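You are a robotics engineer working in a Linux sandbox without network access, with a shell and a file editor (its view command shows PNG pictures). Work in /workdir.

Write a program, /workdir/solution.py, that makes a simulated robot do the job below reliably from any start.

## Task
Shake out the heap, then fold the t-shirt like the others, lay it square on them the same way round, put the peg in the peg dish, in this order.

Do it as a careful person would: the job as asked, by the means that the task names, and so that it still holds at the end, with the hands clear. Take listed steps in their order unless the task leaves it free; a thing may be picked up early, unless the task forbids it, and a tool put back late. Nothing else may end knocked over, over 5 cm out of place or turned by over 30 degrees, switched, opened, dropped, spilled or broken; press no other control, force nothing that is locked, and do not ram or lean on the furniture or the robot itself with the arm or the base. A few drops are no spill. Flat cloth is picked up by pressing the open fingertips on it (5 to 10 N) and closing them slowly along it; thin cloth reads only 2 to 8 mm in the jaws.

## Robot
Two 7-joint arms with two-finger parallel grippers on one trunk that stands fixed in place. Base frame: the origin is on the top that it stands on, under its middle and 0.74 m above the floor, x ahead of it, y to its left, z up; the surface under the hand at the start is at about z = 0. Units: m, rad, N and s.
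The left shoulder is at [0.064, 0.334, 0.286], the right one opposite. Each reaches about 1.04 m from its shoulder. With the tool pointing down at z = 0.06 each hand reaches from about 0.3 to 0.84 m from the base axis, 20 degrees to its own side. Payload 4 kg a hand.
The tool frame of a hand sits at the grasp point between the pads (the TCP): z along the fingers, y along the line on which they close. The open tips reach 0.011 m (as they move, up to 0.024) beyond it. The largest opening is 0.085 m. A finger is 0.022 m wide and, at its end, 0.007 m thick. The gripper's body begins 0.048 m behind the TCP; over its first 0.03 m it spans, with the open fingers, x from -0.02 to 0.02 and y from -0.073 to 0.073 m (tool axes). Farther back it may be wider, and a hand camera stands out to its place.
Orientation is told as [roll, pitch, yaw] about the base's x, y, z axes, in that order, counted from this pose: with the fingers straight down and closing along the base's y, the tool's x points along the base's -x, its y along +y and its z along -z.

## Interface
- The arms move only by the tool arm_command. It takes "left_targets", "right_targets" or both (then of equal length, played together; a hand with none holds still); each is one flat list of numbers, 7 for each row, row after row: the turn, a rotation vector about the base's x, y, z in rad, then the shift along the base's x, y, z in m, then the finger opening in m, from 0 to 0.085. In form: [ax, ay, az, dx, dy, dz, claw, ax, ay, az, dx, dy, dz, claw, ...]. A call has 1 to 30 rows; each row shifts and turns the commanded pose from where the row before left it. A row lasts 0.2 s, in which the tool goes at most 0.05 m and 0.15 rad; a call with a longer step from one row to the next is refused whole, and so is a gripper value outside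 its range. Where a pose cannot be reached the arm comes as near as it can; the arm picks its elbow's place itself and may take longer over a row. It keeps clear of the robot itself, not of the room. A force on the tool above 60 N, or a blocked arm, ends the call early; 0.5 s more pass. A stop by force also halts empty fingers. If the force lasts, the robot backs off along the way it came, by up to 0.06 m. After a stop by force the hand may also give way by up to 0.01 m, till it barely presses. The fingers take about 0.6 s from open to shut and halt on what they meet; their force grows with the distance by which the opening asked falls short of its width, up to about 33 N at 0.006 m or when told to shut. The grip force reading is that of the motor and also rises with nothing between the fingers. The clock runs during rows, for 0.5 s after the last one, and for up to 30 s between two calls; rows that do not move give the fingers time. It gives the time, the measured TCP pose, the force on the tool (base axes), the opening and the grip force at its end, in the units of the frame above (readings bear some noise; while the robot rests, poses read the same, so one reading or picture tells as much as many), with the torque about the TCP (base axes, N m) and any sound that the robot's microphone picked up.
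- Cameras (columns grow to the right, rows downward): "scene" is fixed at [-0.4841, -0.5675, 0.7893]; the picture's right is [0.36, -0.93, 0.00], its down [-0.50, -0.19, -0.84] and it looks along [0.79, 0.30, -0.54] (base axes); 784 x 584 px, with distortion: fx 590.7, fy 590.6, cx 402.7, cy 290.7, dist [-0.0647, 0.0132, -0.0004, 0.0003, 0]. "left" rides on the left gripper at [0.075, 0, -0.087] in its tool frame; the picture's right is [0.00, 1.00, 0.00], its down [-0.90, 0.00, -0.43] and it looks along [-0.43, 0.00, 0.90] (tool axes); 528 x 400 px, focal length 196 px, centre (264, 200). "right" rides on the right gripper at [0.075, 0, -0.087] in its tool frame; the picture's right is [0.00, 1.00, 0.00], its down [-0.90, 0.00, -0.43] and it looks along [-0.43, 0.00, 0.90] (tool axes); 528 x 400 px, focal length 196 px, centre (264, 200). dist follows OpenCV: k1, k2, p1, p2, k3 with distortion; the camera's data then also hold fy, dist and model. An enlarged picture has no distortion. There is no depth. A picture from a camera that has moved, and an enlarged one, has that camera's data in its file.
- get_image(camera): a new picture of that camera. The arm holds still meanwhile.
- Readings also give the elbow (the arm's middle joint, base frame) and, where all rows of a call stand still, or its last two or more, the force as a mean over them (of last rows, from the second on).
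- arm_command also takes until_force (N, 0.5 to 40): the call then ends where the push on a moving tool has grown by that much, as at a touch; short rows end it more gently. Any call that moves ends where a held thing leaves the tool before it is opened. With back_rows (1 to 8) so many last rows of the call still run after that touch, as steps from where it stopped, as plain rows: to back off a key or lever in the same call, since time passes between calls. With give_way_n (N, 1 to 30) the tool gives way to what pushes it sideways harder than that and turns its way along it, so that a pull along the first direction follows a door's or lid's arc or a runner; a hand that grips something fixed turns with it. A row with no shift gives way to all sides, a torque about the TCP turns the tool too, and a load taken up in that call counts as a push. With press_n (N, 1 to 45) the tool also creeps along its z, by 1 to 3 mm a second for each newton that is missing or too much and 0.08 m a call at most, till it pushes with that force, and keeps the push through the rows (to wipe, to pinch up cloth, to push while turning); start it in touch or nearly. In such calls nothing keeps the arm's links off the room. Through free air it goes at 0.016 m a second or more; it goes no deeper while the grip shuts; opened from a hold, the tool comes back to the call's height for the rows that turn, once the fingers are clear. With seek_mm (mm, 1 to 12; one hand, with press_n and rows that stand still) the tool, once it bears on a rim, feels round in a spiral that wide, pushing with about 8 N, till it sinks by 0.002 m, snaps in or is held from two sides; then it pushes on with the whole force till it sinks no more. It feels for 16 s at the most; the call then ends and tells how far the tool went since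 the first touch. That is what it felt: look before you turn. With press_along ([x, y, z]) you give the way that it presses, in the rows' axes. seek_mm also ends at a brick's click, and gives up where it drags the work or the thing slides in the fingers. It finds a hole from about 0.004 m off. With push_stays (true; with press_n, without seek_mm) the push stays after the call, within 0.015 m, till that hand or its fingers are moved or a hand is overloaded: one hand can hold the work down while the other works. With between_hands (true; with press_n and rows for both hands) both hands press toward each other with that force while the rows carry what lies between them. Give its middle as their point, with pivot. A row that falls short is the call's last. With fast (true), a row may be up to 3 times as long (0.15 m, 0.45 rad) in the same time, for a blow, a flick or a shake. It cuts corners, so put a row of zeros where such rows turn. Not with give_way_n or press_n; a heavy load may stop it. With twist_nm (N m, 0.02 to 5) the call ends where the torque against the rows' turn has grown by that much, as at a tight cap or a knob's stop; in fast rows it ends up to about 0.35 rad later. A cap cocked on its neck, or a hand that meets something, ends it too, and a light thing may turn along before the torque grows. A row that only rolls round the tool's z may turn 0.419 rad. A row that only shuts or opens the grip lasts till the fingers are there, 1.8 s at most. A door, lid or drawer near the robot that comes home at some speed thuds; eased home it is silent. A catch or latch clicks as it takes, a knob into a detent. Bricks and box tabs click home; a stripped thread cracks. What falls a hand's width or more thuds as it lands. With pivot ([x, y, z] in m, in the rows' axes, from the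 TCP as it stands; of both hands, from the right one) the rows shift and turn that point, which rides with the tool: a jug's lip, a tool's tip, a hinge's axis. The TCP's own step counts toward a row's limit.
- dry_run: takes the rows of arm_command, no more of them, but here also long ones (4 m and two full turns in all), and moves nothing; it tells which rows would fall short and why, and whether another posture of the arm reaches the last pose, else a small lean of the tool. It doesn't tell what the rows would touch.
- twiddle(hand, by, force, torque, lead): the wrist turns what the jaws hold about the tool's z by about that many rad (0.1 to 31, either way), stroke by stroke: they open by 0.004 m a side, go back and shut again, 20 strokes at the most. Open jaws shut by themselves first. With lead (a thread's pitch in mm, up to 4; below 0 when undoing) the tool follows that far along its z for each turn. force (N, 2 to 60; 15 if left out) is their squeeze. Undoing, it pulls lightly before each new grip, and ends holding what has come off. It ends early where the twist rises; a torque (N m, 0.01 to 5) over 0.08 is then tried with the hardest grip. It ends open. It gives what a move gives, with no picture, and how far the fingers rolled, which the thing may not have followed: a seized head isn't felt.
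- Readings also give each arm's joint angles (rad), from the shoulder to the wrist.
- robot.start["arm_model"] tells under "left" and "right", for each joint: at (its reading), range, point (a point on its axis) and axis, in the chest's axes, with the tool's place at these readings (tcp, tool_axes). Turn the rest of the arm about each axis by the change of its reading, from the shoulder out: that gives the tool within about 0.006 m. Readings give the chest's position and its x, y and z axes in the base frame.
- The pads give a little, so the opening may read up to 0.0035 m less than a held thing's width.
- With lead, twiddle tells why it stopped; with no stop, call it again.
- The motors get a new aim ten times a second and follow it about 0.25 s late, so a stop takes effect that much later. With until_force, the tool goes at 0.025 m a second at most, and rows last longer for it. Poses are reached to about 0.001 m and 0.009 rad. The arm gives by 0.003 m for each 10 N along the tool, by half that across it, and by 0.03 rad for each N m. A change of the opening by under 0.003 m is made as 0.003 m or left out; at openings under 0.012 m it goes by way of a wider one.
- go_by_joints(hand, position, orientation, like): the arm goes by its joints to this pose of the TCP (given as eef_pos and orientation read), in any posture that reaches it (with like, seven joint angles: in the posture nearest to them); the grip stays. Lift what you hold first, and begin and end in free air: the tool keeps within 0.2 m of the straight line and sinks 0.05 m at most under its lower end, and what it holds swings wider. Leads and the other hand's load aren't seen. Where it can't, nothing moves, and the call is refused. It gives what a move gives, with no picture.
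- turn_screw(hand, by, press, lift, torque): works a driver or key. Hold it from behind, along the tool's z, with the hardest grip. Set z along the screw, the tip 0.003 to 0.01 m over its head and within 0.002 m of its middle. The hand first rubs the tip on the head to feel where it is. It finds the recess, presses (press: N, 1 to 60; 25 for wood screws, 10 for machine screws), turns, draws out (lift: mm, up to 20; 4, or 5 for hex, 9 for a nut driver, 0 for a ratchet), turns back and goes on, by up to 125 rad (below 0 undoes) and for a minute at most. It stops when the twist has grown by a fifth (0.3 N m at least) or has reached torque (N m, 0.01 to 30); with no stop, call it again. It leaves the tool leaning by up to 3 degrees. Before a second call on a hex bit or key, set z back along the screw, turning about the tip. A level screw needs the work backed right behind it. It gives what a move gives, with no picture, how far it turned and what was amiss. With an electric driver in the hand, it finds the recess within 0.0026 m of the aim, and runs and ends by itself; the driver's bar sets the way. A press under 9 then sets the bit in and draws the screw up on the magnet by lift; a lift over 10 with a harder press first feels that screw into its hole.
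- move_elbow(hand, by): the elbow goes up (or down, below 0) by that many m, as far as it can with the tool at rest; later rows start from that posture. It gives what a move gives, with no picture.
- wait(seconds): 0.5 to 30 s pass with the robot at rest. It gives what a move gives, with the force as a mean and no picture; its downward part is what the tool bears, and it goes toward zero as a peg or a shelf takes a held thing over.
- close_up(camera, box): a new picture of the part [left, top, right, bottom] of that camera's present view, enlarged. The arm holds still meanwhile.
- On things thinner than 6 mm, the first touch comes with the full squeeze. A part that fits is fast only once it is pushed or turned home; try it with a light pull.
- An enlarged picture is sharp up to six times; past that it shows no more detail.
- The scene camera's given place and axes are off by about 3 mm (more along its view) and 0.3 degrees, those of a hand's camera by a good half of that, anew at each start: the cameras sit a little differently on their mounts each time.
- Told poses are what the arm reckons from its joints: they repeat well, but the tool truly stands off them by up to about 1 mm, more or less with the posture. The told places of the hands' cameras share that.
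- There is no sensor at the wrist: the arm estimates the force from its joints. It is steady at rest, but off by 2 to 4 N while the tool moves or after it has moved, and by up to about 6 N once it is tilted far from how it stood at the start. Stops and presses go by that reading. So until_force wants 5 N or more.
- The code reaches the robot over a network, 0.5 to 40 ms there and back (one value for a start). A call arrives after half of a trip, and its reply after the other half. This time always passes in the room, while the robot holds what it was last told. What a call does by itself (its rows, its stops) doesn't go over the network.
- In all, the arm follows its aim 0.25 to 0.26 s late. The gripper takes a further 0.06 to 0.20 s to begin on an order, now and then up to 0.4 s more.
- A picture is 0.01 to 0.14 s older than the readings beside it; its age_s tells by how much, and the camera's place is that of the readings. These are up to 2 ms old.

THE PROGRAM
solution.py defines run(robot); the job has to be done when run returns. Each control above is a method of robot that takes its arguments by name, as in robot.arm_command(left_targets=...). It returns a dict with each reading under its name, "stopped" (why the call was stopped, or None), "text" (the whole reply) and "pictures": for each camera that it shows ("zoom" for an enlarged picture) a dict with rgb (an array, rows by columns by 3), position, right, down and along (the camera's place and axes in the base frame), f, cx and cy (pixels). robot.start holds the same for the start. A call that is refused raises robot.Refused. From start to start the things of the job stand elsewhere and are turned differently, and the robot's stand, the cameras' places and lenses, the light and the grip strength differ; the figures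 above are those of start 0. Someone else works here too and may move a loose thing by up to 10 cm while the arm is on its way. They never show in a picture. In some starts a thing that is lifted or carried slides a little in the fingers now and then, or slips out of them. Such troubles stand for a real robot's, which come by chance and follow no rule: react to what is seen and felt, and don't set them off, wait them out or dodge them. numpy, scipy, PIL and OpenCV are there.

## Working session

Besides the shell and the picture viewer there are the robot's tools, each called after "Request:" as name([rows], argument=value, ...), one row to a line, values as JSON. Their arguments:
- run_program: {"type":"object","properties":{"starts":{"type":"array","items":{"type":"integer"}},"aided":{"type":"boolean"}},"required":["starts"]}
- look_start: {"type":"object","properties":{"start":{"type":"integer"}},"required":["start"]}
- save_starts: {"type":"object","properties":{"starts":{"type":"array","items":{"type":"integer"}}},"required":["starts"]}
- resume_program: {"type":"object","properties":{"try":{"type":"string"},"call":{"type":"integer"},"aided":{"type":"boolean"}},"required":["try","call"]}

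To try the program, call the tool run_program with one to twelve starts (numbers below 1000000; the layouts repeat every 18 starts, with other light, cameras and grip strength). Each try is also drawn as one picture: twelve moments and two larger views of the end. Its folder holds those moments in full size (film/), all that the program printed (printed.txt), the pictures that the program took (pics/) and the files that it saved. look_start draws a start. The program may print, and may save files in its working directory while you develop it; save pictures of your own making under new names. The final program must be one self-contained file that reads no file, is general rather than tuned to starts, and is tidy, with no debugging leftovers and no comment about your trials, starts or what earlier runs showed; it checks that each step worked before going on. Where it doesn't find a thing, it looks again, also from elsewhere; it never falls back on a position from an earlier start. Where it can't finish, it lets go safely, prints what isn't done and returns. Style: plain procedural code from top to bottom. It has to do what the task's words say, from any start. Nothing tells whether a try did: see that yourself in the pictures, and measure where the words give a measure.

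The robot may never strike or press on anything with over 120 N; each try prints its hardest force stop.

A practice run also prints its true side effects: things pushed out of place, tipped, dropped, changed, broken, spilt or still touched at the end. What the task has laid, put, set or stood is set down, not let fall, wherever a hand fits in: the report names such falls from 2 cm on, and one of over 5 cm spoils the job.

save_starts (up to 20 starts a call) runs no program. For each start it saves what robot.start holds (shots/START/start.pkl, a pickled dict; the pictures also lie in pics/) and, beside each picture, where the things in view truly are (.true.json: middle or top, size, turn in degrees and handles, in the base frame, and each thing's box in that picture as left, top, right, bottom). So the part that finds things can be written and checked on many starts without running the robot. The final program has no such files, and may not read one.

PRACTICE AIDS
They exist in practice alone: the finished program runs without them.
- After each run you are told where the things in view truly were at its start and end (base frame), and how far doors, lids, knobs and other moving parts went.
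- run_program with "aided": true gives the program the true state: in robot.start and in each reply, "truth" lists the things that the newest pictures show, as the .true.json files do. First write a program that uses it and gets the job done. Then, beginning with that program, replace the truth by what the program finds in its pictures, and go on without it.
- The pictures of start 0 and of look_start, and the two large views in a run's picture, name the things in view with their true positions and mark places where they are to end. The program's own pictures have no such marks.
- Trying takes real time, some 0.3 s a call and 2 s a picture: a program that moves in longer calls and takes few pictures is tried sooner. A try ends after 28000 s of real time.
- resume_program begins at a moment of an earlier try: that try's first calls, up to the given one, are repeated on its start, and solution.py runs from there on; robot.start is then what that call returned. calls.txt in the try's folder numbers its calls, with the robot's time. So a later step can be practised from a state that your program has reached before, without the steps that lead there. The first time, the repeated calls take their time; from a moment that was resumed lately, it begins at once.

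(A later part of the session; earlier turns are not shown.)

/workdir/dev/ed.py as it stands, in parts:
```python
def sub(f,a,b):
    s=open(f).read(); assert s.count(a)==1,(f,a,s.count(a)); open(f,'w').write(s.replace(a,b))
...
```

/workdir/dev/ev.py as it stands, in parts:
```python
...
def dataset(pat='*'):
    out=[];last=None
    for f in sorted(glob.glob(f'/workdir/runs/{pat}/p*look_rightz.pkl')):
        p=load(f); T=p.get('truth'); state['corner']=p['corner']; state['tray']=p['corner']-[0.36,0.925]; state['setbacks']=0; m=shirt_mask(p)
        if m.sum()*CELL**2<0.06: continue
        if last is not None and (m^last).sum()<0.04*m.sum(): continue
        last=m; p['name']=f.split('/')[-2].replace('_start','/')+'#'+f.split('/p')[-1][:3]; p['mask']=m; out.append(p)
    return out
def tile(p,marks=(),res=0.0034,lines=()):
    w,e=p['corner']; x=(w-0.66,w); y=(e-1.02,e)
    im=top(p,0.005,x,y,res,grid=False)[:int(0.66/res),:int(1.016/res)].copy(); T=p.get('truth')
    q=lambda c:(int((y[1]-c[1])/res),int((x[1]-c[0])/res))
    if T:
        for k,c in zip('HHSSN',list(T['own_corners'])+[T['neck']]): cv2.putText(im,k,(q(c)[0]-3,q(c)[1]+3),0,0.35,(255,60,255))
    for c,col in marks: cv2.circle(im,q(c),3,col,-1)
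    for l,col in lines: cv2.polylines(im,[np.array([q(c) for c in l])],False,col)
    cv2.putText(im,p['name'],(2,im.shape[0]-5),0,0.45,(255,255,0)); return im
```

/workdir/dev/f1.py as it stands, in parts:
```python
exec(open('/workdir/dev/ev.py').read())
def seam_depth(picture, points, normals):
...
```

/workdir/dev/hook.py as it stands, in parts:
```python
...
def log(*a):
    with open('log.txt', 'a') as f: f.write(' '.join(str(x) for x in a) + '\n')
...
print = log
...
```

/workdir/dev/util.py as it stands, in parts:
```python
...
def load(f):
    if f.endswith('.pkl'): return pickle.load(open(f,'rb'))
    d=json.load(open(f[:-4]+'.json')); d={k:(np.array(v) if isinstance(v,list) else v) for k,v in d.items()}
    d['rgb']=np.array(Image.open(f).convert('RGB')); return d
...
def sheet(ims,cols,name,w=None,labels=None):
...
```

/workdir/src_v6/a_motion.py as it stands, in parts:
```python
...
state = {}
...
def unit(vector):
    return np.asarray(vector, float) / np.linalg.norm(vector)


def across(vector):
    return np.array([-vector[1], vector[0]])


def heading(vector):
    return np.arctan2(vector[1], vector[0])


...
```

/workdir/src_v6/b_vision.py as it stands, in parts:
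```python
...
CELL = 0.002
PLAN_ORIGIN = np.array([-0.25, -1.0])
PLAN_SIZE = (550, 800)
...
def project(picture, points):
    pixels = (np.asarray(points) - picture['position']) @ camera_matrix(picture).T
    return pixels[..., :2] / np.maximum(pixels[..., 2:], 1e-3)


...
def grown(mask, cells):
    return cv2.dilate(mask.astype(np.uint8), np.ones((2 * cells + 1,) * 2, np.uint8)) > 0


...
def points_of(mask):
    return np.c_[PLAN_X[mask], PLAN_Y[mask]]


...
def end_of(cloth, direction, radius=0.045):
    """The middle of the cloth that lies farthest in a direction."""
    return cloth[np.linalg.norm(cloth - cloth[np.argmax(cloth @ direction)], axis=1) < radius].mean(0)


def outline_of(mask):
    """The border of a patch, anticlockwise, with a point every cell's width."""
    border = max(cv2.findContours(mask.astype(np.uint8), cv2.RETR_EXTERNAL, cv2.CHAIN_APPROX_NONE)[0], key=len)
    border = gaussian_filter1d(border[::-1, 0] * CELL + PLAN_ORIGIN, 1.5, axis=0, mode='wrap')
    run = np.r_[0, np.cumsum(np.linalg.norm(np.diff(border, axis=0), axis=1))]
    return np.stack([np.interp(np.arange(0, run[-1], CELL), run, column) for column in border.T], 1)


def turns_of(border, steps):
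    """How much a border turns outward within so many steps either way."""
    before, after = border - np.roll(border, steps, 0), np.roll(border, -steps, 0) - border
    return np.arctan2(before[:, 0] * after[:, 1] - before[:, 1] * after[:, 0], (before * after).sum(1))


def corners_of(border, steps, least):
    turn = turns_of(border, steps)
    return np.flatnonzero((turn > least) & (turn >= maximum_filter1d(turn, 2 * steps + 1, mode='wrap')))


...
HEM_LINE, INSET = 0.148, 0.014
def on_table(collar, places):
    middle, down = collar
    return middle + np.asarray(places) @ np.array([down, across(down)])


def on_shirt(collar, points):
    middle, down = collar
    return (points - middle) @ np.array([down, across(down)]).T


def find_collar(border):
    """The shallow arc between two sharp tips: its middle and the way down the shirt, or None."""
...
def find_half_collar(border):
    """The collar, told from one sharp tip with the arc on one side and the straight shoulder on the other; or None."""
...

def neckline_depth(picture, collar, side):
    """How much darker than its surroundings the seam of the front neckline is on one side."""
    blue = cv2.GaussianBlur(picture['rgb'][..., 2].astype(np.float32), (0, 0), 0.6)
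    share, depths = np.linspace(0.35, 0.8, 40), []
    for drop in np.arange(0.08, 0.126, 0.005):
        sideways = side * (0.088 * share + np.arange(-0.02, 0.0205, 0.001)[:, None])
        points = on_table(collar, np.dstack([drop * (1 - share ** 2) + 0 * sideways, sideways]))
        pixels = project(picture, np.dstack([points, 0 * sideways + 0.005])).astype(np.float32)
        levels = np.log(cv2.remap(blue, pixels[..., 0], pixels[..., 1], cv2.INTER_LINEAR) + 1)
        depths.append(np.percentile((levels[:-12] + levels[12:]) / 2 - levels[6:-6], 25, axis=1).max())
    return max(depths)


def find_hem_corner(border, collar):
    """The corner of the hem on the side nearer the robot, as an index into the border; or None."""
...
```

View /workdir/v/a.png

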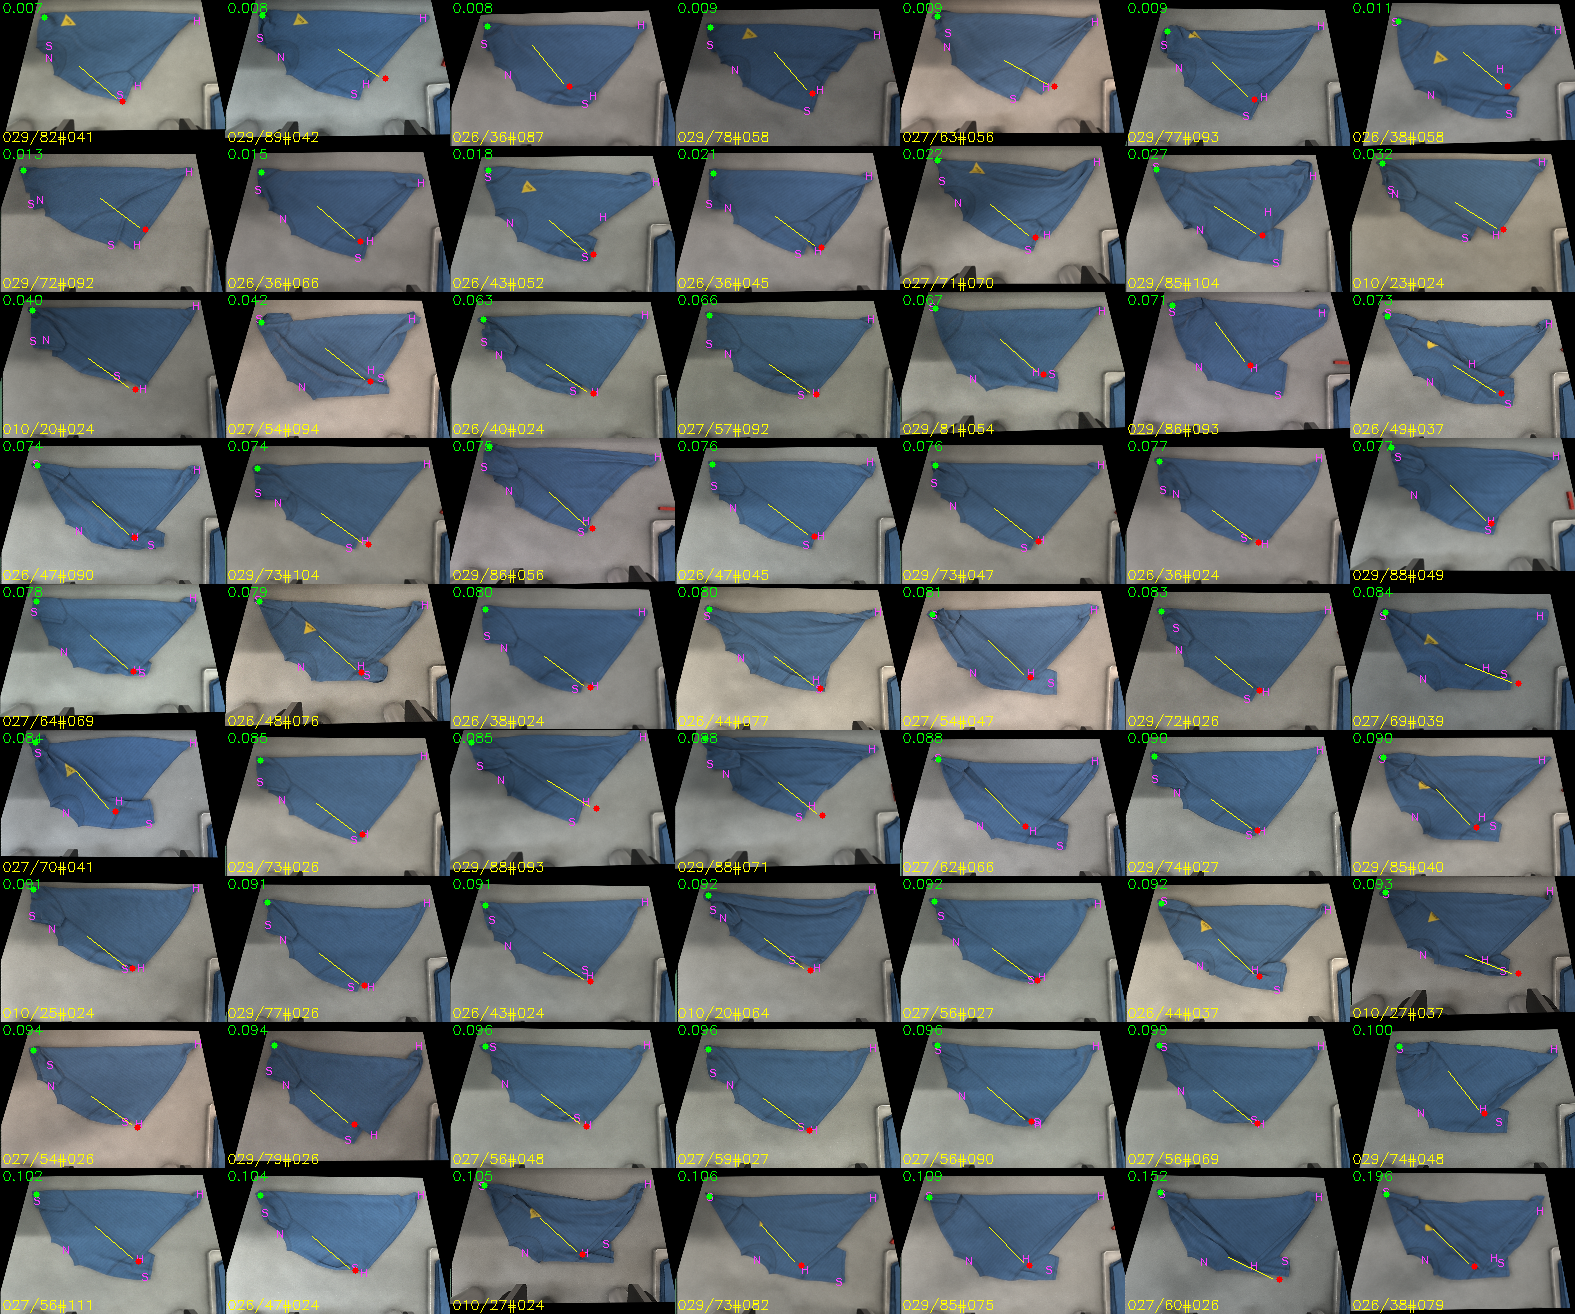

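```bash
cd /workdir && cp -r src src_v6b 2>/dev/null; cat dev/ed.py; cat > /tmp/e1.py <<'EOF'
exec(open('dev/ed.py').read())
sub(B, '''def neckline_depth(picture, collar, side):
    """How much darker than its surroundings the seam of the front neckline is on one side."""
    blue = cv2.GaussianBlur(picture['rgb'][..., 2].astype(np.float32), (0, 0), 0.6)
    share, depths = np.linspace(0.35, 0.8, 40), []
    for drop in np.arange(0.08, 0.126, 0.005):
        sideways = side * (0.088 * share + np.arange(-0.02, 0.0205, 0.001)[:, None])
        points = on_table(collar, np.dstack([drop * (1 - share ** 2) + 0 * sideways, sideways]))
        pixels = project(picture, np.dstack([points, 0 * sideways + 0.005])).astype(np.float32)
        levels = np.log(cv2.remap(blue, pixels[..., 0], pixels[..., 1], cv2.INTER_LINEAR) + 1)
        depths.append(np.percentile((levels[:-12] + levels[12:]) / 2 - levels[6:-6], 25, axis=1).max())
    return max(depths)
''', '''def seam_depths(picture, lines):
    """For each of a set of lines on the cloth, 1 mm apart, how much darker it is all along than the cloth beside it."""
    blue = cv2.GaussianBlur(picture['rgb'][..., 2].astype(np.float32), (0, 0), 0.6)
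    pixels = project(picture, np.dstack([lines, 0 * lines[..., 0] + 0.005])).astype(np.float32)
    levels = np.log(cv2.remap(blue, pixels[..., 0], pixels[..., 1], cv2.INTER_LINEAR) + 1)
    return np.pad((levels[:-12] + levels[12:]) / 2 - levels[6:-6], ((6, 6), (0, 0)))


def shows_neckline(picture, collar):
    """Whether the deep seam of the front neckline is seen on the side nearer the robot."""
    share = np.linspace(0.35, 0.8, 40)
    sideways = -0.088 * share - np.arange(-0.02, 0.0205, 0.001)[:, None]
    curves = [np.dstack([drop * (1 - share ** 2) + 0 * sideways, sideways]) for drop in np.arange(0.08, 0.126, 0.005)]
    return np.percentile([seam_depths(picture, on_table(collar, curve)) for curve in curves], 25, axis=2).max() > 0.003


def find_flap(picture, mask, tip, shoulder):
    """For a shirt folded from a shoulder to a tip of its hem: the other corner of the hem, if that half lies on top.

    Its side seam then shows as a dark straight line."""
    inner = ~grown(~mask, 4)
    best, corner = 0.037, None
    for angle in heading(shoulder - tip) + np.radians(np.arange(30, 70, 1.5)):
        way = np.array([np.cos(angle), np.sin(angle)])
        corners = tip + np.outer(np.arange(0.335, 0.525, 0.001), way)
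        lines = corners[:, None] - np.outer(np.linspace(0.03, 0.25, 45), across(way))
        columns, rows = np.clip((lines - PLAN_ORIGIN) / CELL, 0, np.array(PLAN_SIZE) - 1).astype(int).transpose(2, 0, 1)
        depths = gaussian_filter1d(seam_depths(picture, lines) * inner[rows, columns], 1.5, axis=1)
        depths = np.percentile(maximum_filter1d(depths, 5, axis=0), 25, axis=1)
        if depths.max() > best:
            best, corner = depths.max(), corners[depths.argmax()]
    log('SEE flap', round(best, 3))
    return corner


def bare_hem(border, collar, index, flap):
    """A spot on the hem of the upper flap with nothing of the shirt under it, or None."""
    edge = np.roll(border, -index, 0)[::-1][:300]
    way = unit(edge[0] - flap)
    step = np.argmin(np.abs((edge[:250] - flap) @ way - 0.115))
    crooked = np.ptp((edge[max(step - 60, 0):step + 20] - flap) @ across(way))
    log('SEE bare', on_shirt(collar, edge[step]), on_shirt(collar, flap), round(crooked, 3))
    if on_shirt(collar, edge[step])[1] < -0.28 and on_shirt(collar, flap)[1] < -0.29 and crooked < 0.03:
        return edge[step] + INSET * across(way)
    return None
''')
EOF
python /tmp/e1.py; cat > dev/f2.py <<'EOF'
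exec(open('/workdir/dev/ev.py').read())
L=[]; log=lambda *a:L.append(' '.join(map(str,a[1:])))
out=[]
for p in dataset(sys.argv[1]):
    state['corner']=p['corner']; state['tray']=p['corner']-[0.36,0.925]; L.clear()
    m=p['mask']; b=outline_of(m); cloth=points_of(m); c=find_collar(b) or find_half_collar(b)
    if not c or c[1][1] > -0.35 or c[1][0] < 0.35: continue
    k=find_hem_corner(b,c)
    if k is None: continue
    sh=end_of(cloth, unit([1,1])); f=find_flap(p,m,b[k],sh)
    if f is None: print(p['name'],'none',end='; '); continue
    s=bare_hem(b,c,k,f)
    im=tile(p,[(f,(255,0,0)),(sh,(0,255,0))]+([(s,(0,255,0))] if s is not None else []),0.0045); cv2.putText(im,L[0]+' '+L[1].split()[-1],(2,12),0,0.45,(0,255,0))
    cv2.putText(im,' '.join(L[1].replace('[','').replace(']','').split()[1:4:2]),(100,12),0,0.45,(255,255,0)); out.append((on_shirt(c,f)[1]-(s is not None),im))
sheet([im for _,im in sorted(out,key=lambda e:e[0])],7,'/workdir/v/a.png')
EOF
python dev/f2.py '0[12]*'
```

```text
def sub(f,a,b):
    s=open(f).read(); assert s.count(a)==1,(f,a,s.count(a)); open(f,'w').write(s.replace(a,b))
def cut(f,a,b,new):
    s=open(f).read(); i=s.index(a); j=s.index(b,i) if b else len(s); open(f,'w').write(s[:i]+new+s[j:])
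A,B,C,D,F=['/workdir/src/'+x for x in ('a_motion.py','b_vision.py','c_unfold.py','d_fold.py','f_job.py')]
010/23#024 none; 026/36#045 none; 026/36#066 none; 026/36#087 none; 026/38#058 none; 026/43#052 none; 027/54#094 none; 027/63#056 none; 027/71#070 none; 029/72#092 none; 029/77#093 none; 029/78#058 none; 029/82#041 none; 029/85#104 none; 029/89#042 none; 
```

View /workdir/v/a.png

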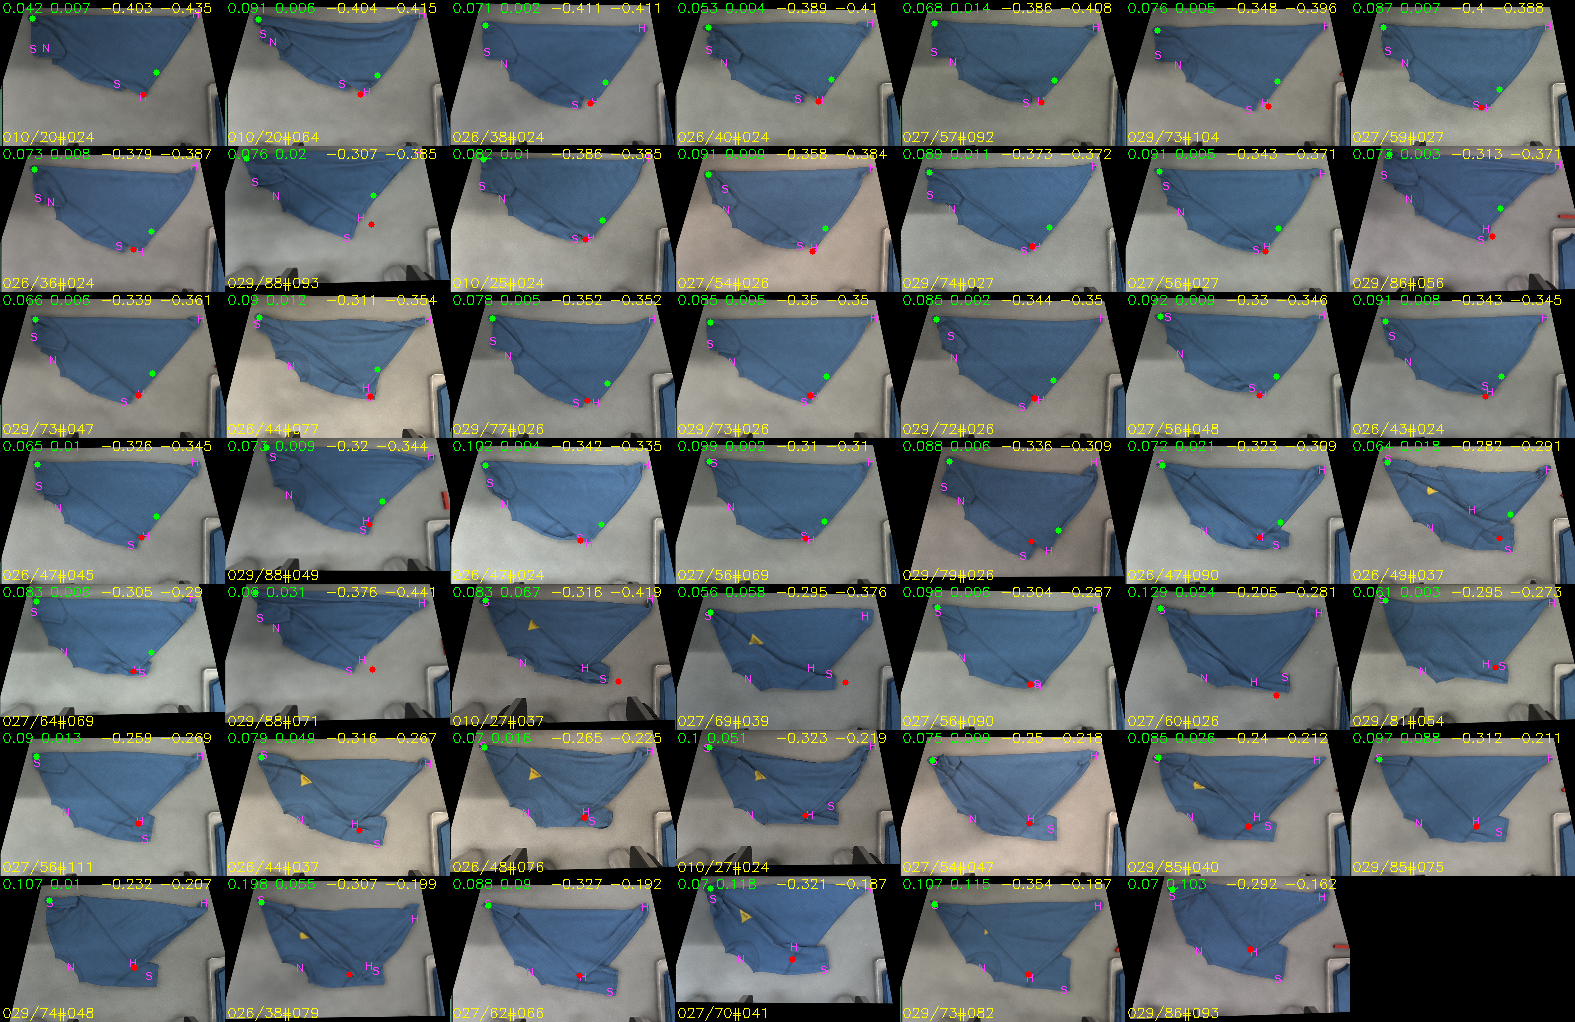

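```bash
cd /workdir && cat > dev/f3.py <<'EOF'
exec(open('/workdir/dev/ev.py').read())
log=lambda *a:None
out=[]
for p in dataset(sys.argv[1]):
    state['corner']=p['corner']; state['tray']=p['corner']-[0.36,0.925]
    m=p['mask']; b=outline_of(m); c=find_collar(b) or find_half_collar(b); T=p.get('truth')
    if not T: continue
    H=np.array(T['own_corners'])[:2,:2]; N=np.array(T['neck'][:2]); d=H.mean(0)-N
    openish = np.linalg.norm(d)>0.55 and unit(d)[1]<-0.9 and m.sum()*CELL**2>0.19
    if not openish or c: continue
    border=b; sharp, wide = turns_of(border, 6), turns_of(border, 22); rows=[]
    for tip in corners_of(border, 6, 0.5):
        if np.linalg.norm(border[tip]-N)>0.11: continue
        for side in (1,-1):
            walk = np.roll((border - border[tip])[::side], -tip if side > 0 else tip + 1, 0)
            along = unit(walk[65] - walk[14])
            ahead, inward = (walk @ np.array([along, side * across(along)]).T).T
            near, far = np.arctan2(inward[[-10, -30]], -ahead[[-10, -30]])
            excess = [np.ptp(inward[14:65]) / 0.006, (inward[14] - 0.0065) / 0.006, (near - 0.93) / 0.4,
                      (wide[tip] - 0.9) / 0.55, max(far - near + 0.15, 0) / 0.2, max(1.2 - sharp[tip], 0) / 0.35]
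            rows.append((np.linalg.norm(excess), side, np.round(excess,1)))
    print(p['name'], min(rows,key=lambda r:r[0]) if rows else None)
    im=top(p,0.005,(N[0]-0.25,N[0]+0.15),(N[1]-0.25,N[1]+0.06),0.0012,grid=False).copy(); cv2.putText(im,p['name'],(2,12),0,0.45,(255,0,0))
    cv2.polylines(im,[np.array([((N[1]+0.06-q[1])/0.0012,(N[0]+0.15-q[0])/0.0012) for q in b]).astype(int)],True,(255,255,0)); out.append(im)
sheet(out,6,'/workdir/v/a.png')
EOF
python dev/f3.py '0[12]*'
```

```text
026/43#032 (np.float64(1.0483527605591736), 1, array([ 0.3, -0.8,  0. ,  0.1,  0.1,  0.6]))
026/49#058 (np.float64(3.048183058225089), -1, array([ 0.3, -1.5,  1.1,  0.8,  2.3,  0.1]))
027/54#055 (np.float64(1.5583891246535628), 1, array([ 0.7,  1.3, -0.5, -0.1,  0. ,  0. ]))
027/54#068 (np.float64(3.6489966119427777), 1, array([0.9, 1.4, 0.8, 2. , 2.4, 0. ]))
027/55#040 (np.float64(1.7359110760983019), 1, array([ 1.4,  0.9, -0.4, -0. ,  0. ,  0. ]))
029/74#088 (np.float64(1.3498966748162917), 1, array([0.8, 1. , 0.1, 0.4, 0. , 0. ]))
029/79#101 (np.float64(4.390977593513203), 1, array([ 1.3, -2.5,  2.6,  1.8,  0.6,  0.9]))
029/85#048 (np.float64(1.6607540972182746), 1, array([ 0.4, -1.4,  0.7, -0. ,  0. ,  0.4]))
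029/85#091 (np.float64(1.4296229773398532), 1, array([ 0.4, -1.1, -0.4, -0.5,  0. ,  0.5]))
```

View /workdir/v/a.png

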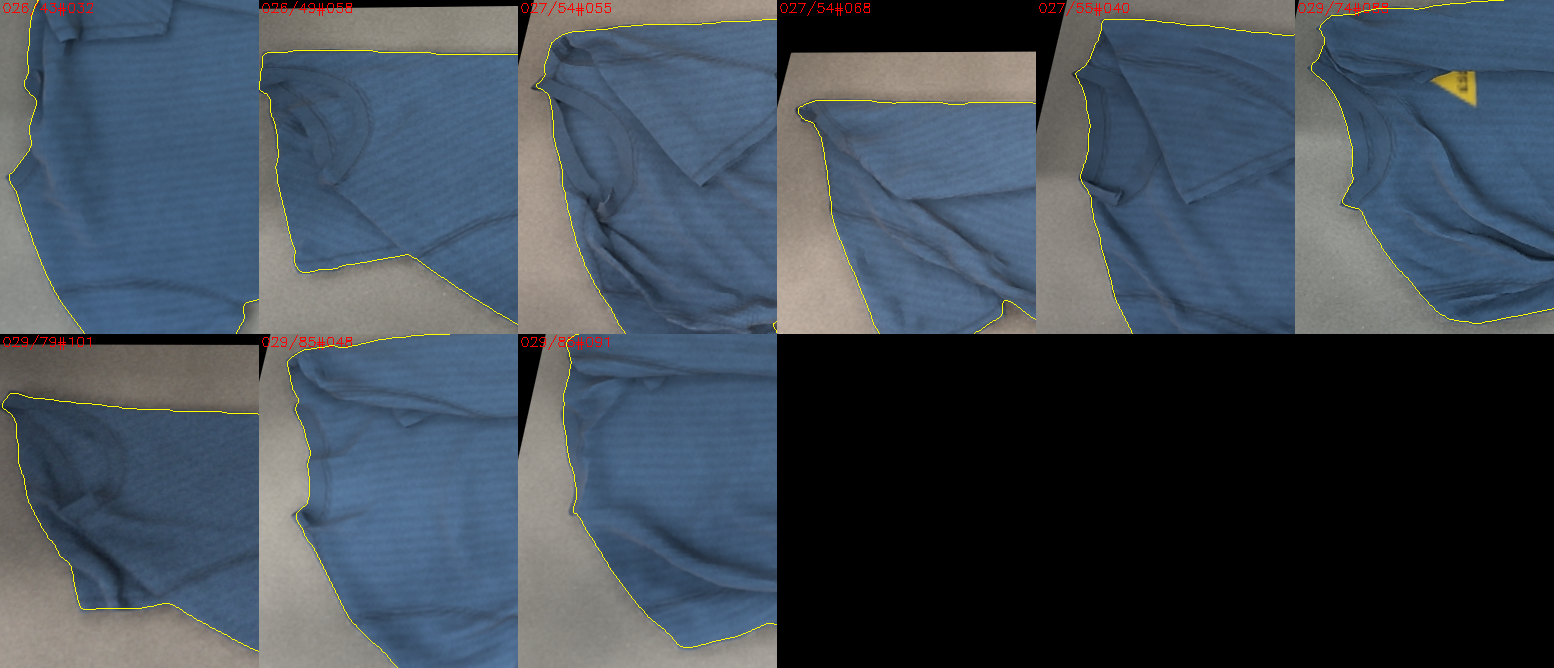

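```bash
cd /workdir && cat dev/mock.py dev/m3.py dev/m4.py; python - <<'EOF'
import json,glob
for n in range(18):
    f=glob.glob(f'/workdir/shots/{n}/**/*scene*.true.json',recursive=True)[0]; T=json.load(open(f))
    T=T if isinstance(T,list) else T.get('things',T)
    print(n,[{k:v for k,v in t.items() if k in('middle','top','turn','turn_deg')} for t in T if 'pile' in t.get('name','') or 'folded' in t.get('name','')])
EOF
```

```text
import sys; sys.path.insert(0,'/workdir/dev')
import kin, numpy as np, pickle, time
from scipy.spatial.transform import Rotation as Rot
class Mock:
    Refused=RuntimeError
    def __init__(s,n,G):
        s.start=pickle.load(open(f'/workdir/shots/{n}/start.pkl','rb')); s.G=G; s.t=0
        s.q={h:np.array(s.start[h+'_joint angles']) for h in ('left','right')}; s.g={h:0.085 for h in s.q}; s.worst=9
    def reply(s):
        r=dict(t=s.t,stopped=None,text='')
        for h in s.q:
            t,R,_,_=kin.fk(h,s.q[h]); r[h+'_eef_pos']=t; r[h+'_orientation']=Rot.from_matrix(R@kin.R0).as_euler('xyz'); r[h+'_joint angles']=s.q[h].copy()
            r[h+'_grip_width']=max(s.g[h],0.003); r[h+'_wrist_force']=[0,0,0]; r[h+'_finger_force']=0
        return r
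    def arm_command(s,left_targets=None,right_targets=None,fast=False,**kw):
        rows={h:np.reshape(v,(-1,7)) for h,v in (('left',left_targets),('right',right_targets)) if v}
        P={h:list(kin.fk(h,s.q[h])[:2]) for h in rows}; info={h:dict(err=0,room=9,j6=9,lim=9) for h in rows}; arm=post=9; t0=s.t
        for h in rows:
            assert len(rows[h])<=30
            assert np.linalg.norm(rows[h][:,:3],axis=1).max()<=(0.45 if fast else 0.15) and np.linalg.norm(rows[h][:,3:6],axis=1).max()<=(0.15 if fast else 0.05),rows[h]
        for i in range(len(next(iter(rows.values())))):
            dt=0.2
            for h in rows:
                r=rows[h][i]; q0=s.q[h]; s.g[h]=r[6]
                for k in range(3):
                    P[h]=[P[h][0]+r[3:6]/3,Rot.from_rotvec(r[:3]/3).as_matrix()@P[h][1]]; s.q[h],e=kin.ik(h,*P[h],s.q[h],20)
                    I=info[h]; I['err']=max(I['err'],e); I['j6']=min(I['j6'],s.q[h][5]); I['lim']=min(I['lim'],(s.G['JOINT_LIMITS']-abs(s.q[h])).min())
                    I['room']=min(I['room'],s.G['room_clearance'](s.G['arm_spheres'](h,s.q[h][None],np.array([r[6]])))[0,:-1].min())
                dt=max(dt,abs(s.q[h]-q0).max()/1.2)
            a,b=kin.chain('left',s.q['left']),kin.chain('right',s.q['right'])
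            arm=min(arm,min(kin.segd(a[i],a[i+1],b[j],b[j+1]) for i in range(5) for j in range(5)))
            s.t+=dt; post=min(post,(np.linalg.norm(s.G['arm_spheres']('left',s.q['left'][None],np.array([s.g['left']]))[0,4:,None]-s.G['POSTS'],axis=-1)-s.G['ARM_RADII'][4:,None]).min())
        s.t+=0.5
        r=s.reply()
        bad=post<0.08 or arm<0.125 or any(I['err']>0.003 or I['room']<0.012 or I['j6']<0.1 for I in info.values())
        r[('BAD ' if bad else 'ok ')+f'dt={s.t-t0:.1f} arm={arm:.3f} post={post:.3f}']={h:{k:round(float(v),3) for k,v in I.items()} for h,I in info.items()}
        return r
    def go_by_joints(s,hand,position,orientation,like):
        T=Rot.from_euler('xyz',orientation).as_matrix()@kin.R0; q,e=kin.ik(hand,np.array(position),T,like); d=abs(q-s.q[hand]).max(); s.t+=d/1.0+0.5; s.q[hand]=q
        r=s.reply(); r[f'ok swing {d:.2f} e={e:.3f}']=''; return r
    def move_elbow(s,hand,by):
        t,R,_,_=kin.fk(hand,s.q[hand]); E=lambda q:s.G['arm_frames'](hand,q[None])[0][0,3]; z=E(s.q[hand])[2]+by; q0=s.q[hand].copy()
        for i in range(300):
            P,A,tcp,_=s.G['arm_frames'](hand,s.q[hand][None]); J=np.c_[np.cross(A[0],tcp-P[0]),A[0]].T; n=np.linalg.svd(J)[2][-1]*0.02
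            if (E(s.q[hand]+n)[2]-E(s.q[hand]-n)[2])*by<0: n=-n
            q=kin.ik(hand,t,R,s.q[hand]+n,10)[0]
            if (E(q)[2]-z)*by>0 or (abs(q)>s.G['JOINT_LIMITS']-0.02).any(): break
            s.q[hand]=q
        r=s.reply(); r[f'ok elbow {E(q0).round(2)} -> {E(s.q[hand]).round(2)} {s.q[hand].round(2)}']=''; return r
    def get_image(s,camera): return dict(s.reply(),pictures={camera:{}})
    def close_up(s,camera,box): return dict(s.reply(),pictures={'zoom':{}})
import sys,os; sys.path.insert(0,'/workdir/dev'); from mock import *
os.makedirs('/tmp/mock',exist_ok=True); os.chdir('/tmp/mock'); os.system('rm -f *')
src=''.join(open('/workdir/'+f).read() for f in ('src/a_motion.py','src/b_vision.py','src/c_unfold.py','src/d_fold.py','src/f_job.py','dev/hook.py'))
src=src.replace("raise Setback(f'the {hand} arm has no clear way')","c=room_clearance(bodies[hand]); i=np.unravel_index(c.argmin(),c.shape); log('BAD noway',hand,c.min(),i,c.shape,bodies[hand][i])")
src=src.replace("raise Setback('the arms would meet')","log('BAD meet',gaps.min(),np.unravel_index(gaps.argmin(),gaps.shape),where())")
src=src.replace("    counts = np.maximum(longest(slice(0, 3)) / (0.2","""    if len(sys.argv)>2 and re.search(sys.argv[2],where()):
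        for hand in wishes:
            q=follow(hand,np.concatenate([np.linspace(knots[hand][i],knots[hand][i+1],9)[1:] for i in range(len(samples))])[None])[0][7::8]
            for k,qq in zip(knots[hand][1:],q): log('KNOT',hand[0],k[:6].round(2),qq.round(2))
    counts = np.maximum(longest(slice(0, 3)) / (0.2""")
exec(src)
n=START=int(sys.argv[1])
def attempt(f,*a):
    try: return f(*a)
    except Setback as e: log('BAD setback',e); let_go(*HANDS)
def find_pile(p): state['tray']=state['corner']-[0.36,0.925]; return True
find_room_corner=(lambda f: lambda p: f(p) if p else np.array([0.64,0.43]))(find_room_corner)
def shirt_mask(p,z=0): return np.hypot(PLAN_X-TIP[0],PLAN_Y-TIP[1])<0.03
def main(robot):
    global C,TIP
    begin(robot); overview()
    A=np.array; wall,edge=state['corner']; far=min(wall-0.08,0.61)
    TIP=A([0.47,work_middle()-0.12])
    attempt(hang_again,'left',A([far-0.41,edge-0.45])); overview()
    TIP=A([0.48,work_middle()+0.12])
    attempt(hang_again,'right',A([far-0.36,edge-0.75])); overview()
    attempt(lay_open,A([far-0.38,edge-0.5]),A([far-0.01,edge-0.88]),0.595,0.083); overview()
    attempt(lay_open,A([far-0.31,edge-0.29]),A([far-0.3,edge-0.89]),0.63); overview()
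    C=A([min(wall-0.08,0.61)+0.02-0.14,shelf_edge()+0.05]); ax=(C,A([0,-1.0]))
    attempt(fold_sides,on_table(ax,[0.06,-0.155]),on_table(ax,[0.665,-0.155])); overview()
    ax=(A([min(wall-0.085,0.6)-0.16,shelf_edge()+0.04]),ax[1])
    border=on_table(ax,[[a,b] for a in np.arange(0,0.7,0.01) for b in (-0.135,0.135)])
    attempt(fold_in_half,ax,0.68,border); overview()
    attempt(lift_folded,(ax[0]-[0,0.28],ax[1]))
    pile=(A([wall-0.385,edge-1.085+(0.02 if n in(5,) else 0)]),A([-1.0,0]))
    attempt(lay_on_pile,pile,0.0); view_tray()
    attempt(drag_on_pile,on_table(pile,[0.27,0]),A([-0.075,0])); view_tray()
    attempt(drag_on_pile,on_table(pile,[0.18,-0.12]),A([0,0.02])); view_tray(); view_tray(0.26)
run(Mock(n,globals()))
import sys,os; sys.path.insert(0,'/workdir/dev'); from mock import *
os.makedirs('/tmp/mock',exist_ok=True); os.chdir('/tmp/mock'); os.system('rm -f *')
src=''.join(open('/workdir/'+f).read() for f in ('src/a_motion.py','src/b_vision.py','src/c_unfold.py','src/d_fold.py','src/f_job.py','dev/hook.py'))
src=src.replace("raise Setback(f'the {hand} arm has no clear way')","c=room_clearance(bodies[hand]); i=np.unravel_index(c.argmin(),c.shape); log('BAD noway',hand,c.min(),i,c.shape,bodies[hand][i])")
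src=src.replace("raise Setback('the arms would meet')","log('BAD meet',gaps.min(),np.unravel_index(gaps.argmin(),gaps.shape),where())")
src=src.replace("    counts = np.maximum(longest(slice(0, 3)) / (0.2","""    if len(sys.argv)>2 and re.search(sys.argv[2],where()):
        for hand in wishes:
            q=follow(hand,np.concatenate([np.linspace(knots[hand][i],knots[hand][i+1],9)[1:] for i in range(len(samples))])[None])[0][7::8]
            for k,qq in zip(knots[hand][1:],q): log('KNOT',hand[0],k[:6].round(2),qq.round(2))
    counts = np.maximum(longest(slice(0, 3)) / (0.2""")
exec(src)
n=START=int(sys.argv[1])
def attempt(f,*a):
    try: return f(*a)
    except Setback as e: log('BAD setback',e); let_go(*HANDS)
def find_pile(p): state['tray']=state['corner']-[0.36,0.925]; return True
find_room_corner=(lambda f: lambda p: f(p) if p else np.array([0.64,0.43]))(find_room_corner)
def shirt_mask(p,z=0): return np.hypot(PLAN_X-TIP[0],PLAN_Y-TIP[1])<0.03
exec(open('/workdir/dev/new.py').read())
def main(robot):
    begin(robot); overview(); A=np.array; wall,edge=state['corner']
    ax=(A([min(wall-0.085,0.6)-0.16,shelf_edge()-0.26]),A([0,-1.0]))
    attempt(lift_folded,ax)
    pile=(A([wall-0.40,edge-1.085+{5:0.02,17:0.02}.get(n,0)]),A([-np.cos(TURN),-np.sin(TURN)]))
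    attempt(lay_on_pile,pile,0.0); view_tray()
TURN={17:0.134,5:0.1,6:-0.05}.get(n,0)
run(Mock(n,globals()))
0 [{}, {}]
1 [{}, {}]
2 [{}, {}]
3 [{}, {}]
4 [{}, {}]
5 [{}]
6 [{}, {}]
7 [{}, {}]
8 [{}, {}]
9 []
10 []
11 [{}, {}]
12 []
13 [{}, {}]
14 [{}, {}]
15 [{}, {}]
16 []
17 []
```

```bash
cd /workdir && cat > dev/piles.py <<'EOF'
import json,glob
def piles():
  out={}
  for n in range(18):
    for f in glob.glob(f'/workdir/shots/{n}/**/*.true.json',recursive=True):
        T=json.load(open(f)); T=T if isinstance(T,list) else T.get('things',T)
        for t in T:
            if 'pile' in t.get('name','') or 'folded' in t.get('name','') or 'tray' in t.get('name',''): out.setdefault(n,{})[t['name']]={k:v for k,v in t.items() if k not in('box','name')}
  return out
if __name__=='__main__':
    for n,v in piles().items(): print(n,str(v)[:330])
EOF
python dev/piles.py; grep -h PILE runs/0*/log.txt | sort | uniq | head -30
```

```text
0 {'folded work t-shirt': {'centre': [0.178, -0.662, 0.013], 'size': [0.286, 0.372, 0.02], 'yaw': -93.0, 'tilt': 0, 'foot_top_z': [0.0, 0.026]}, 'shirt tray': {'centre': [0.169, -0.661, 0.013], 'size': [0.335, 0.4, 0.026], 'yaw': -92.0, 'tilt': 0, 'foot_top_z': [0.0, 0.026]}}
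1 {'folded work t-shirt': {'centre': [0.18, -0.575, 0.013], 'size': [0.286, 0.372, 0.02], 'yaw': -92.0, 'tilt': 0, 'foot_top_z': [0.0, 0.026]}, 'shirt tray': {'centre': [0.171, -0.575, 0.013], 'size': [0.335, 0.4, 0.026], 'yaw': -91.0, 'tilt': 0, 'foot_top_z': [0.0, 0.026]}}
2 {'folded work t-shirt': {'centre': [0.187, -0.618, 0.013], 'size': [0.286, 0.372, 0.02], 'yaw': -88.0, 'tilt': 0, 'foot_top_z': [0.0, 0.026]}, 'shirt tray': {'centre': [0.179, -0.623, 0.013], 'size': [0.335, 0.4, 0.026], 'yaw': -87.0, 'tilt': 0, 'foot_top_z': [0.0, 0.026]}}
3 {'folded work t-shirt': {'centre': [0.2, -0.676, 0.013], 'size': [0.286, 0.372, 0.02], 'yaw': -93.0, 'tilt': 0, 'foot_top_z': [0.0, 0.026]}, 'shirt tray': {'centre': [0.19, -0.675, 0.013], 'size': [0.335, 0.4, 0.026], 'yaw': -92.0, 'tilt': 0, 'foot_top_z': [0.0, 0.026]}}
4 {'folded work t-shirt': {'centre': [0.182, -0.656, 0.013], 'size': [0.286, 0.372, 0.02], 'yaw': -89.0, 'tilt': 0, 'foot_top_z': [0.0, 0.026]}, 'shirt tray': {'centre': [0.174, -0.66, 0.013], 'size': [0.335, 0.4, 0.026], 'yaw': -88.0, 'tilt': 0, 'foot_top_z': [0.0, 0.026]}}
5 {'folded work t-shirt': {'centre': [0.175, -0.601, 0.033], 'size': [0.286, 0.372, 0.02], 'yaw': -86.0, 'tilt': 0, 'foot_top_z': [0.024, 0.043]}}
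6 {'folded work t-shirt': {'centre': [0.182, -0.576, 0.013], 'size': [0.286, 0.372, 0.02], 'yaw': -94.0, 'tilt': 0, 'foot_top_z': [0.0, 0.026]}, 'shirt tray': {'centre': [0.173, -0.574, 0.013], 'size': [0.335, 0.4, 0.026], 'yaw': -93.0, 'tilt': 0, 'foot_top_z': [0.0, 0.026]}}
7 {'folded work t-shirt': {'centre': [0.178, -0.653, 0.013], 'size': [0.286, 0.372, 0.02], 'yaw': -93.0, 'tilt': 0, 'foot_top_z': [0.0, 0.026]}, 'shirt tray': {'centre': [0.169, -0.652, 0.013], 'size': [0.335, 0.4, 0.026], 'yaw': -92.0, 'tilt': 0, 'foot_top_z': [0.0, 0.026]}}
8 {'folded work t-shirt': {'centre': [0.186, -0.56, 0.013], 'size': [0.286, 0.372, 0.02], 'yaw': -88.0, 'tilt': 0, 'foot_top_z': [0.0, 0.026]}, 'shirt tray': {'centre': [0.178, -0.565, 0.013], 'size': [0.335, 0.4, 0.026], 'yaw': -87.0, 'tilt': 0, 'foot_top_z': [0.0, 0.026]}}
11 {'folded work t-shirt': {'centre': [0.195, -0.649, 0.013], 'size': [0.286, 0.372, 0.02], 'yaw': -91.0, 'tilt': 0, 'foot_top_z': [0.0, 0.026]}, 'shirt tray': {'centre': [0.185, -0.65, 0.013], 'size': [0.335, 0.4, 0.026], 'yaw': -90.0, 'tilt': 0, 'foot_top_z': [0.0, 0.026]}}
13 {'folded work t-shirt': {'centre': [0.187, -0.596, 0.013], 'size': [0.286, 0.372, 0.02], 'yaw': -89.0, 'tilt': 0, 'foot_top_z': [0.0, 0.026]}, 'shirt tray': {'centre': [0.179, -0.6, 0.013], 'size': [0.335, 0.4, 0.026], 'yaw': -88.0, 'tilt': 0, 'foot_top_z': [0.0, 0.026]}}
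14 {'folded work t-shirt': {'centre': [0.131, -0.645, 0.013], 'size': [0.286, 0.372, 0.02], 'yaw': -90.0, 'tilt': 0, 'foot_top_z': [0.0, 0.026]}, 'shirt tray': {'centre': [0.122, -0.648, 0.013], 'size': [0.335, 0.4, 0.026], 'yaw': -89.0, 'tilt': 0, 'foot_top_z': [0.0, 0.026]}}
15 {'folded work t-shirt': {'centre': [0.178, -0.599, 0.013], 'size': [0.286, 0.372, 0.02], 'yaw': -93.0, 'tilt': 0, 'foot_top_z': [0.0, 0.026]}, 'shirt tray': {'centre': [0.168, -0.597, 0.013], 'size': [0.335, 0.4, 0.026], 'yaw': -92.0, 'tilt': 0, 'foot_top_z': [0.0, 0.026]}}
    sweep_off(-PILE[1]); peek()
PILE (array([ 0.225, -0.633]), array([-0.991, -0.134])) 0.35747452221791476
PILE (array([ 0.239, -0.65 ]), array([-0.999, -0.043])) 0.3550740829518789
PILE (array([ 0.25 , -0.639]), array([-0.997, -0.082])) 0.3553329277537847
PILE (array([ 0.251, -0.658]), array([-0.999, -0.044])) 0.3566824652978492 [0.193 0.082]
PILE (array([ 0.252, -0.649]), array([-1.   , -0.029])) 0.35328439877123274
PILE (array([ 0.337, -0.605]), array([-1.   ,  0.014])) 0.3569223371627927
PILE (array([ 0.338, -0.581]), array([-1.   ,  0.029])) 0.3550550878117324
PILE (array([ 0.345, -0.581]), array([-0.999,  0.038])) 0.3611945064309423 [0.197 0.082]
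PILE (array([ 0.352, -0.59 ]), array([-0.998, -0.059])) 0.3580868880680123 [0.193 0.083]
PILE (array([ 0.352, -0.59 ]), array([-0.998, -0.059])) 0.3591438880472466 [0.194 0.083]
PILE (array([ 0.352, -0.59 ]), array([-0.998, -0.06 ])) 0.35816819088960683 [0.194 0.083]
PILE (array([ 0.352, -0.591]), array([-0.998, -0.06 ])) 0.3602720757663502 [0.194 0.083]
```

```bash
cd /workdir && python dev/big.py 0.0014 3 029 78#86 82#72 89#73 78#93 82#79 89#80; grep -h -E "SEE (band|placed|logo|drag)" runs/029_start{78,82,89}/log.txt | cut -c1-220 | tail -32; ls runs/029_start78 | tail -32 | tr '\n' ' '
```

```text
78#86 L=0.675 flaw=0.009 off=0.000 -145/135 -140/141 -140/146 -144/142 -144/140 top 0.028
82#72 L=0.673 flaw=0.015 off=-0.015 -157/146 -148/149 -140/144 -139/142 -142/139 top 0.027
89#73 L=0.681 flaw=0.014 off=-0.004 -157/134 -142/145 -139/146 -139/139 -139/140 top 0.029
78#93 L=0.365 flaw=0.025 off=-0.012 -160/126 -161/163 -156/156 -151/151 -150/145 top 0.036
82#79 L=0.352 flaw=0.020 off=-0.012 -158/149 -160/158 -156/160 -151/152 -152/147 top 0.038
89#80 L=0.361 flaw=0.016 off=0.004 -156/142 -156/154 -149/151 -147/147 -145/145 top 0.036
SEE band [array([-0.196,  0.206]), array([-0.204,  0.198]), array([-0.183,  0.188]), array([-0.189,  0.187]), array([-0.19 ,  0.191])] [-0.003  0.057]
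SEE logo [0.18  0.081] shape (array([0.446, 0.309]), array([-0.014, -1.   ])) 0.6767921958078995 0.009344226475426404
SEE band [array([-0.145,  0.135]), array([-0.14 ,  0.142]), array([-0.14 ,  0.146]), array([-0.144,  0.142]), array([-0.144,  0.14 ])] [-0.  0.]
SEE logo [0.181 0.076] shape (array([0.448, 0.011]), array([-0.014, -1.   ])) 0.3652383527278329 0.02525610917594917
SEE band [array([-0.159,  0.125]), array([-0.161,  0.164]), array([-0.156,  0.156]), array([-0.151,  0.151]), array([-0.15 ,  0.144])] [ 0.002 -0.012]
SEE logo [0.181 0.076] shape (array([0.449, 0.01 ]), array([-0.017, -1.   ])) 0.3651541004893594 0.024421238412682067
SEE band [array([-0.16 ,  0.125]), array([-0.162,  0.164]), array([-0.156,  0.156]), array([-0.151,  0.151]), array([-0.15 ,  0.145])] [ 0.002 -0.013]
SEE placed [-0.01   0.013] extent [-0.003 -0.002 -0.162  0.153]
SEE logo [0.167 0.166] shape (array([0.317, 0.191]), array([ 0.454, -0.891])) 0.5859211602759389 0.12171335442168735
SEE logo False shape (array([0.348, 0.225]), array([ 0.072, -0.997])) 0.6713928244651448 0.037624088485527896
SEE band [array([-0.176,  0.168]), array([-0.177,  0.175]), array([-0.171,  0.176]), array([-0.165,  0.169]), array([-0.165,  0.157])] [-0.001  0.024]
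SEE logo False shape (array([0.402, 0.235]), array([-0.023, -1.   ])) 0.6796652385293577 0.05319569476288605
SEE band [array([-0.175,  0.189]), array([-0.188,  0.187]), array([-0.192,  0.186]), array([-0.191,  0.186]), array([-0.185,  0.193])] [-0.005  0.044]
SEE logo [0.192 0.075] shape (array([0.415, 0.219]), array([-0.028, -1.   ])) 0.6733405385873223 0.014577074574981058
SEE band [array([-0.157,  0.146]), array([-0.148,  0.149]), array([-0.141,  0.144]), array([-0.14 ,  0.142]), array([-0.142,  0.139])] [ 0.001 -0.014]
SEE logo [0.19  0.077] shape (array([ 0.39 , -0.101]), array([ 0.039, -0.999])) 0.352664066654892 0.02031636523317315
SEE band [array([-0.158,  0.149]), array([-0.161,  0.158]), array([-0.156,  0.16 ]), array([-0.151,  0.152]), array([-0.153,  0.147])] [ 0.001 -0.011]
SEE logo [0.189 0.077] shape (array([ 0.39 , -0.101]), array([ 0.038, -0.999])) 0.3529343046010689 0.020696705294418444
SEE band [array([-0.159,  0.149]), array([-0.161,  0.157]), array([-0.155,  0.159]), array([-0.151,  0.153]), array([-0.153,  0.147])] [ 0.001 -0.011]
SEE placed [-0.042  0.009] extent [-0.039 -0.007 -0.171  0.17 ]
SEE drag [0.297 0.009] [ 0.042 -0.009]
SEE logo [0.169 0.154] shape (array([0.331, 0.173]), array([ 0.435, -0.901])) 0.5794634216785516 0.13402977175175507
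SEE logo False shape (array([0.345, 0.221]), array([ 0.067, -0.998])) 0.6605275206072511 0.042327217759707325
SEE band [array([-0.178,  0.173]), array([-0.178,  0.18 ]), array([-0.181,  0.182]), array([-0.178,  0.175]), array([-0.17 ,  0.171])] [0.    0.028]
SEE logo False shape (array([0.396, 0.233]), array([-0.005, -1.   ])) 0.6794239936592941 0.053382449554210815
SEE band [array([-0.182,  0.189]), array([-0.193,  0.191]), array([-0.192,  0.19 ]), array([-0.189,  0.189]), array([-0.191,  0.193])] [-0.004  0.032]
SEE logo [0.197 0.08 ] shape (array([0.41 , 0.218]), array([-0.024, -1.   ])) 0.6818648716747628 0.014018409939735216
SEE band [array([-0.157,  0.135]), array([-0.142,  0.145]), array([-0.139,  0.146]), array([-0.139,  0.139]), array([-0.139,  0.14 ])] [ 0.    -0.003]
SEE logo [0.201 0.084] shape (array([ 0.398, -0.093]), array([-0.006, -1.   ])) 0.36100177111191983 0.015901228042141002
SEE band [array([-0.156,  0.142]), array([-0.156,  0.154]), array([-0.149,  0.151]), array([-0.147,  0.147]), array([-0.145,  0.145])] [-0.     0.004]
SEE logo [0.201 0.084] shape (array([ 0.398, -0.093]), array([-0.005, -1.   ])) 0.3609038687214232 0.01577670130573311
SEE band [array([-0.156,  0.142]), array([-0.156,  0.154]), array([-0.149,  0.151]), array([-0.147,  0.147]), array([-0.145,  0.145])] [-0.     0.004]
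s092.st s093.st s094.st s095.st s096.st s097.st s098.st s099.st s100.st s101.st s102.st s103.st s104.st s105.st s106.st s107.st s108.st s109.st s110.st s111.st s112.st s113.st s114.st s115.st s116.st s117.st s118.st s119.st s120.st s121.st s122.st solution.py 
```

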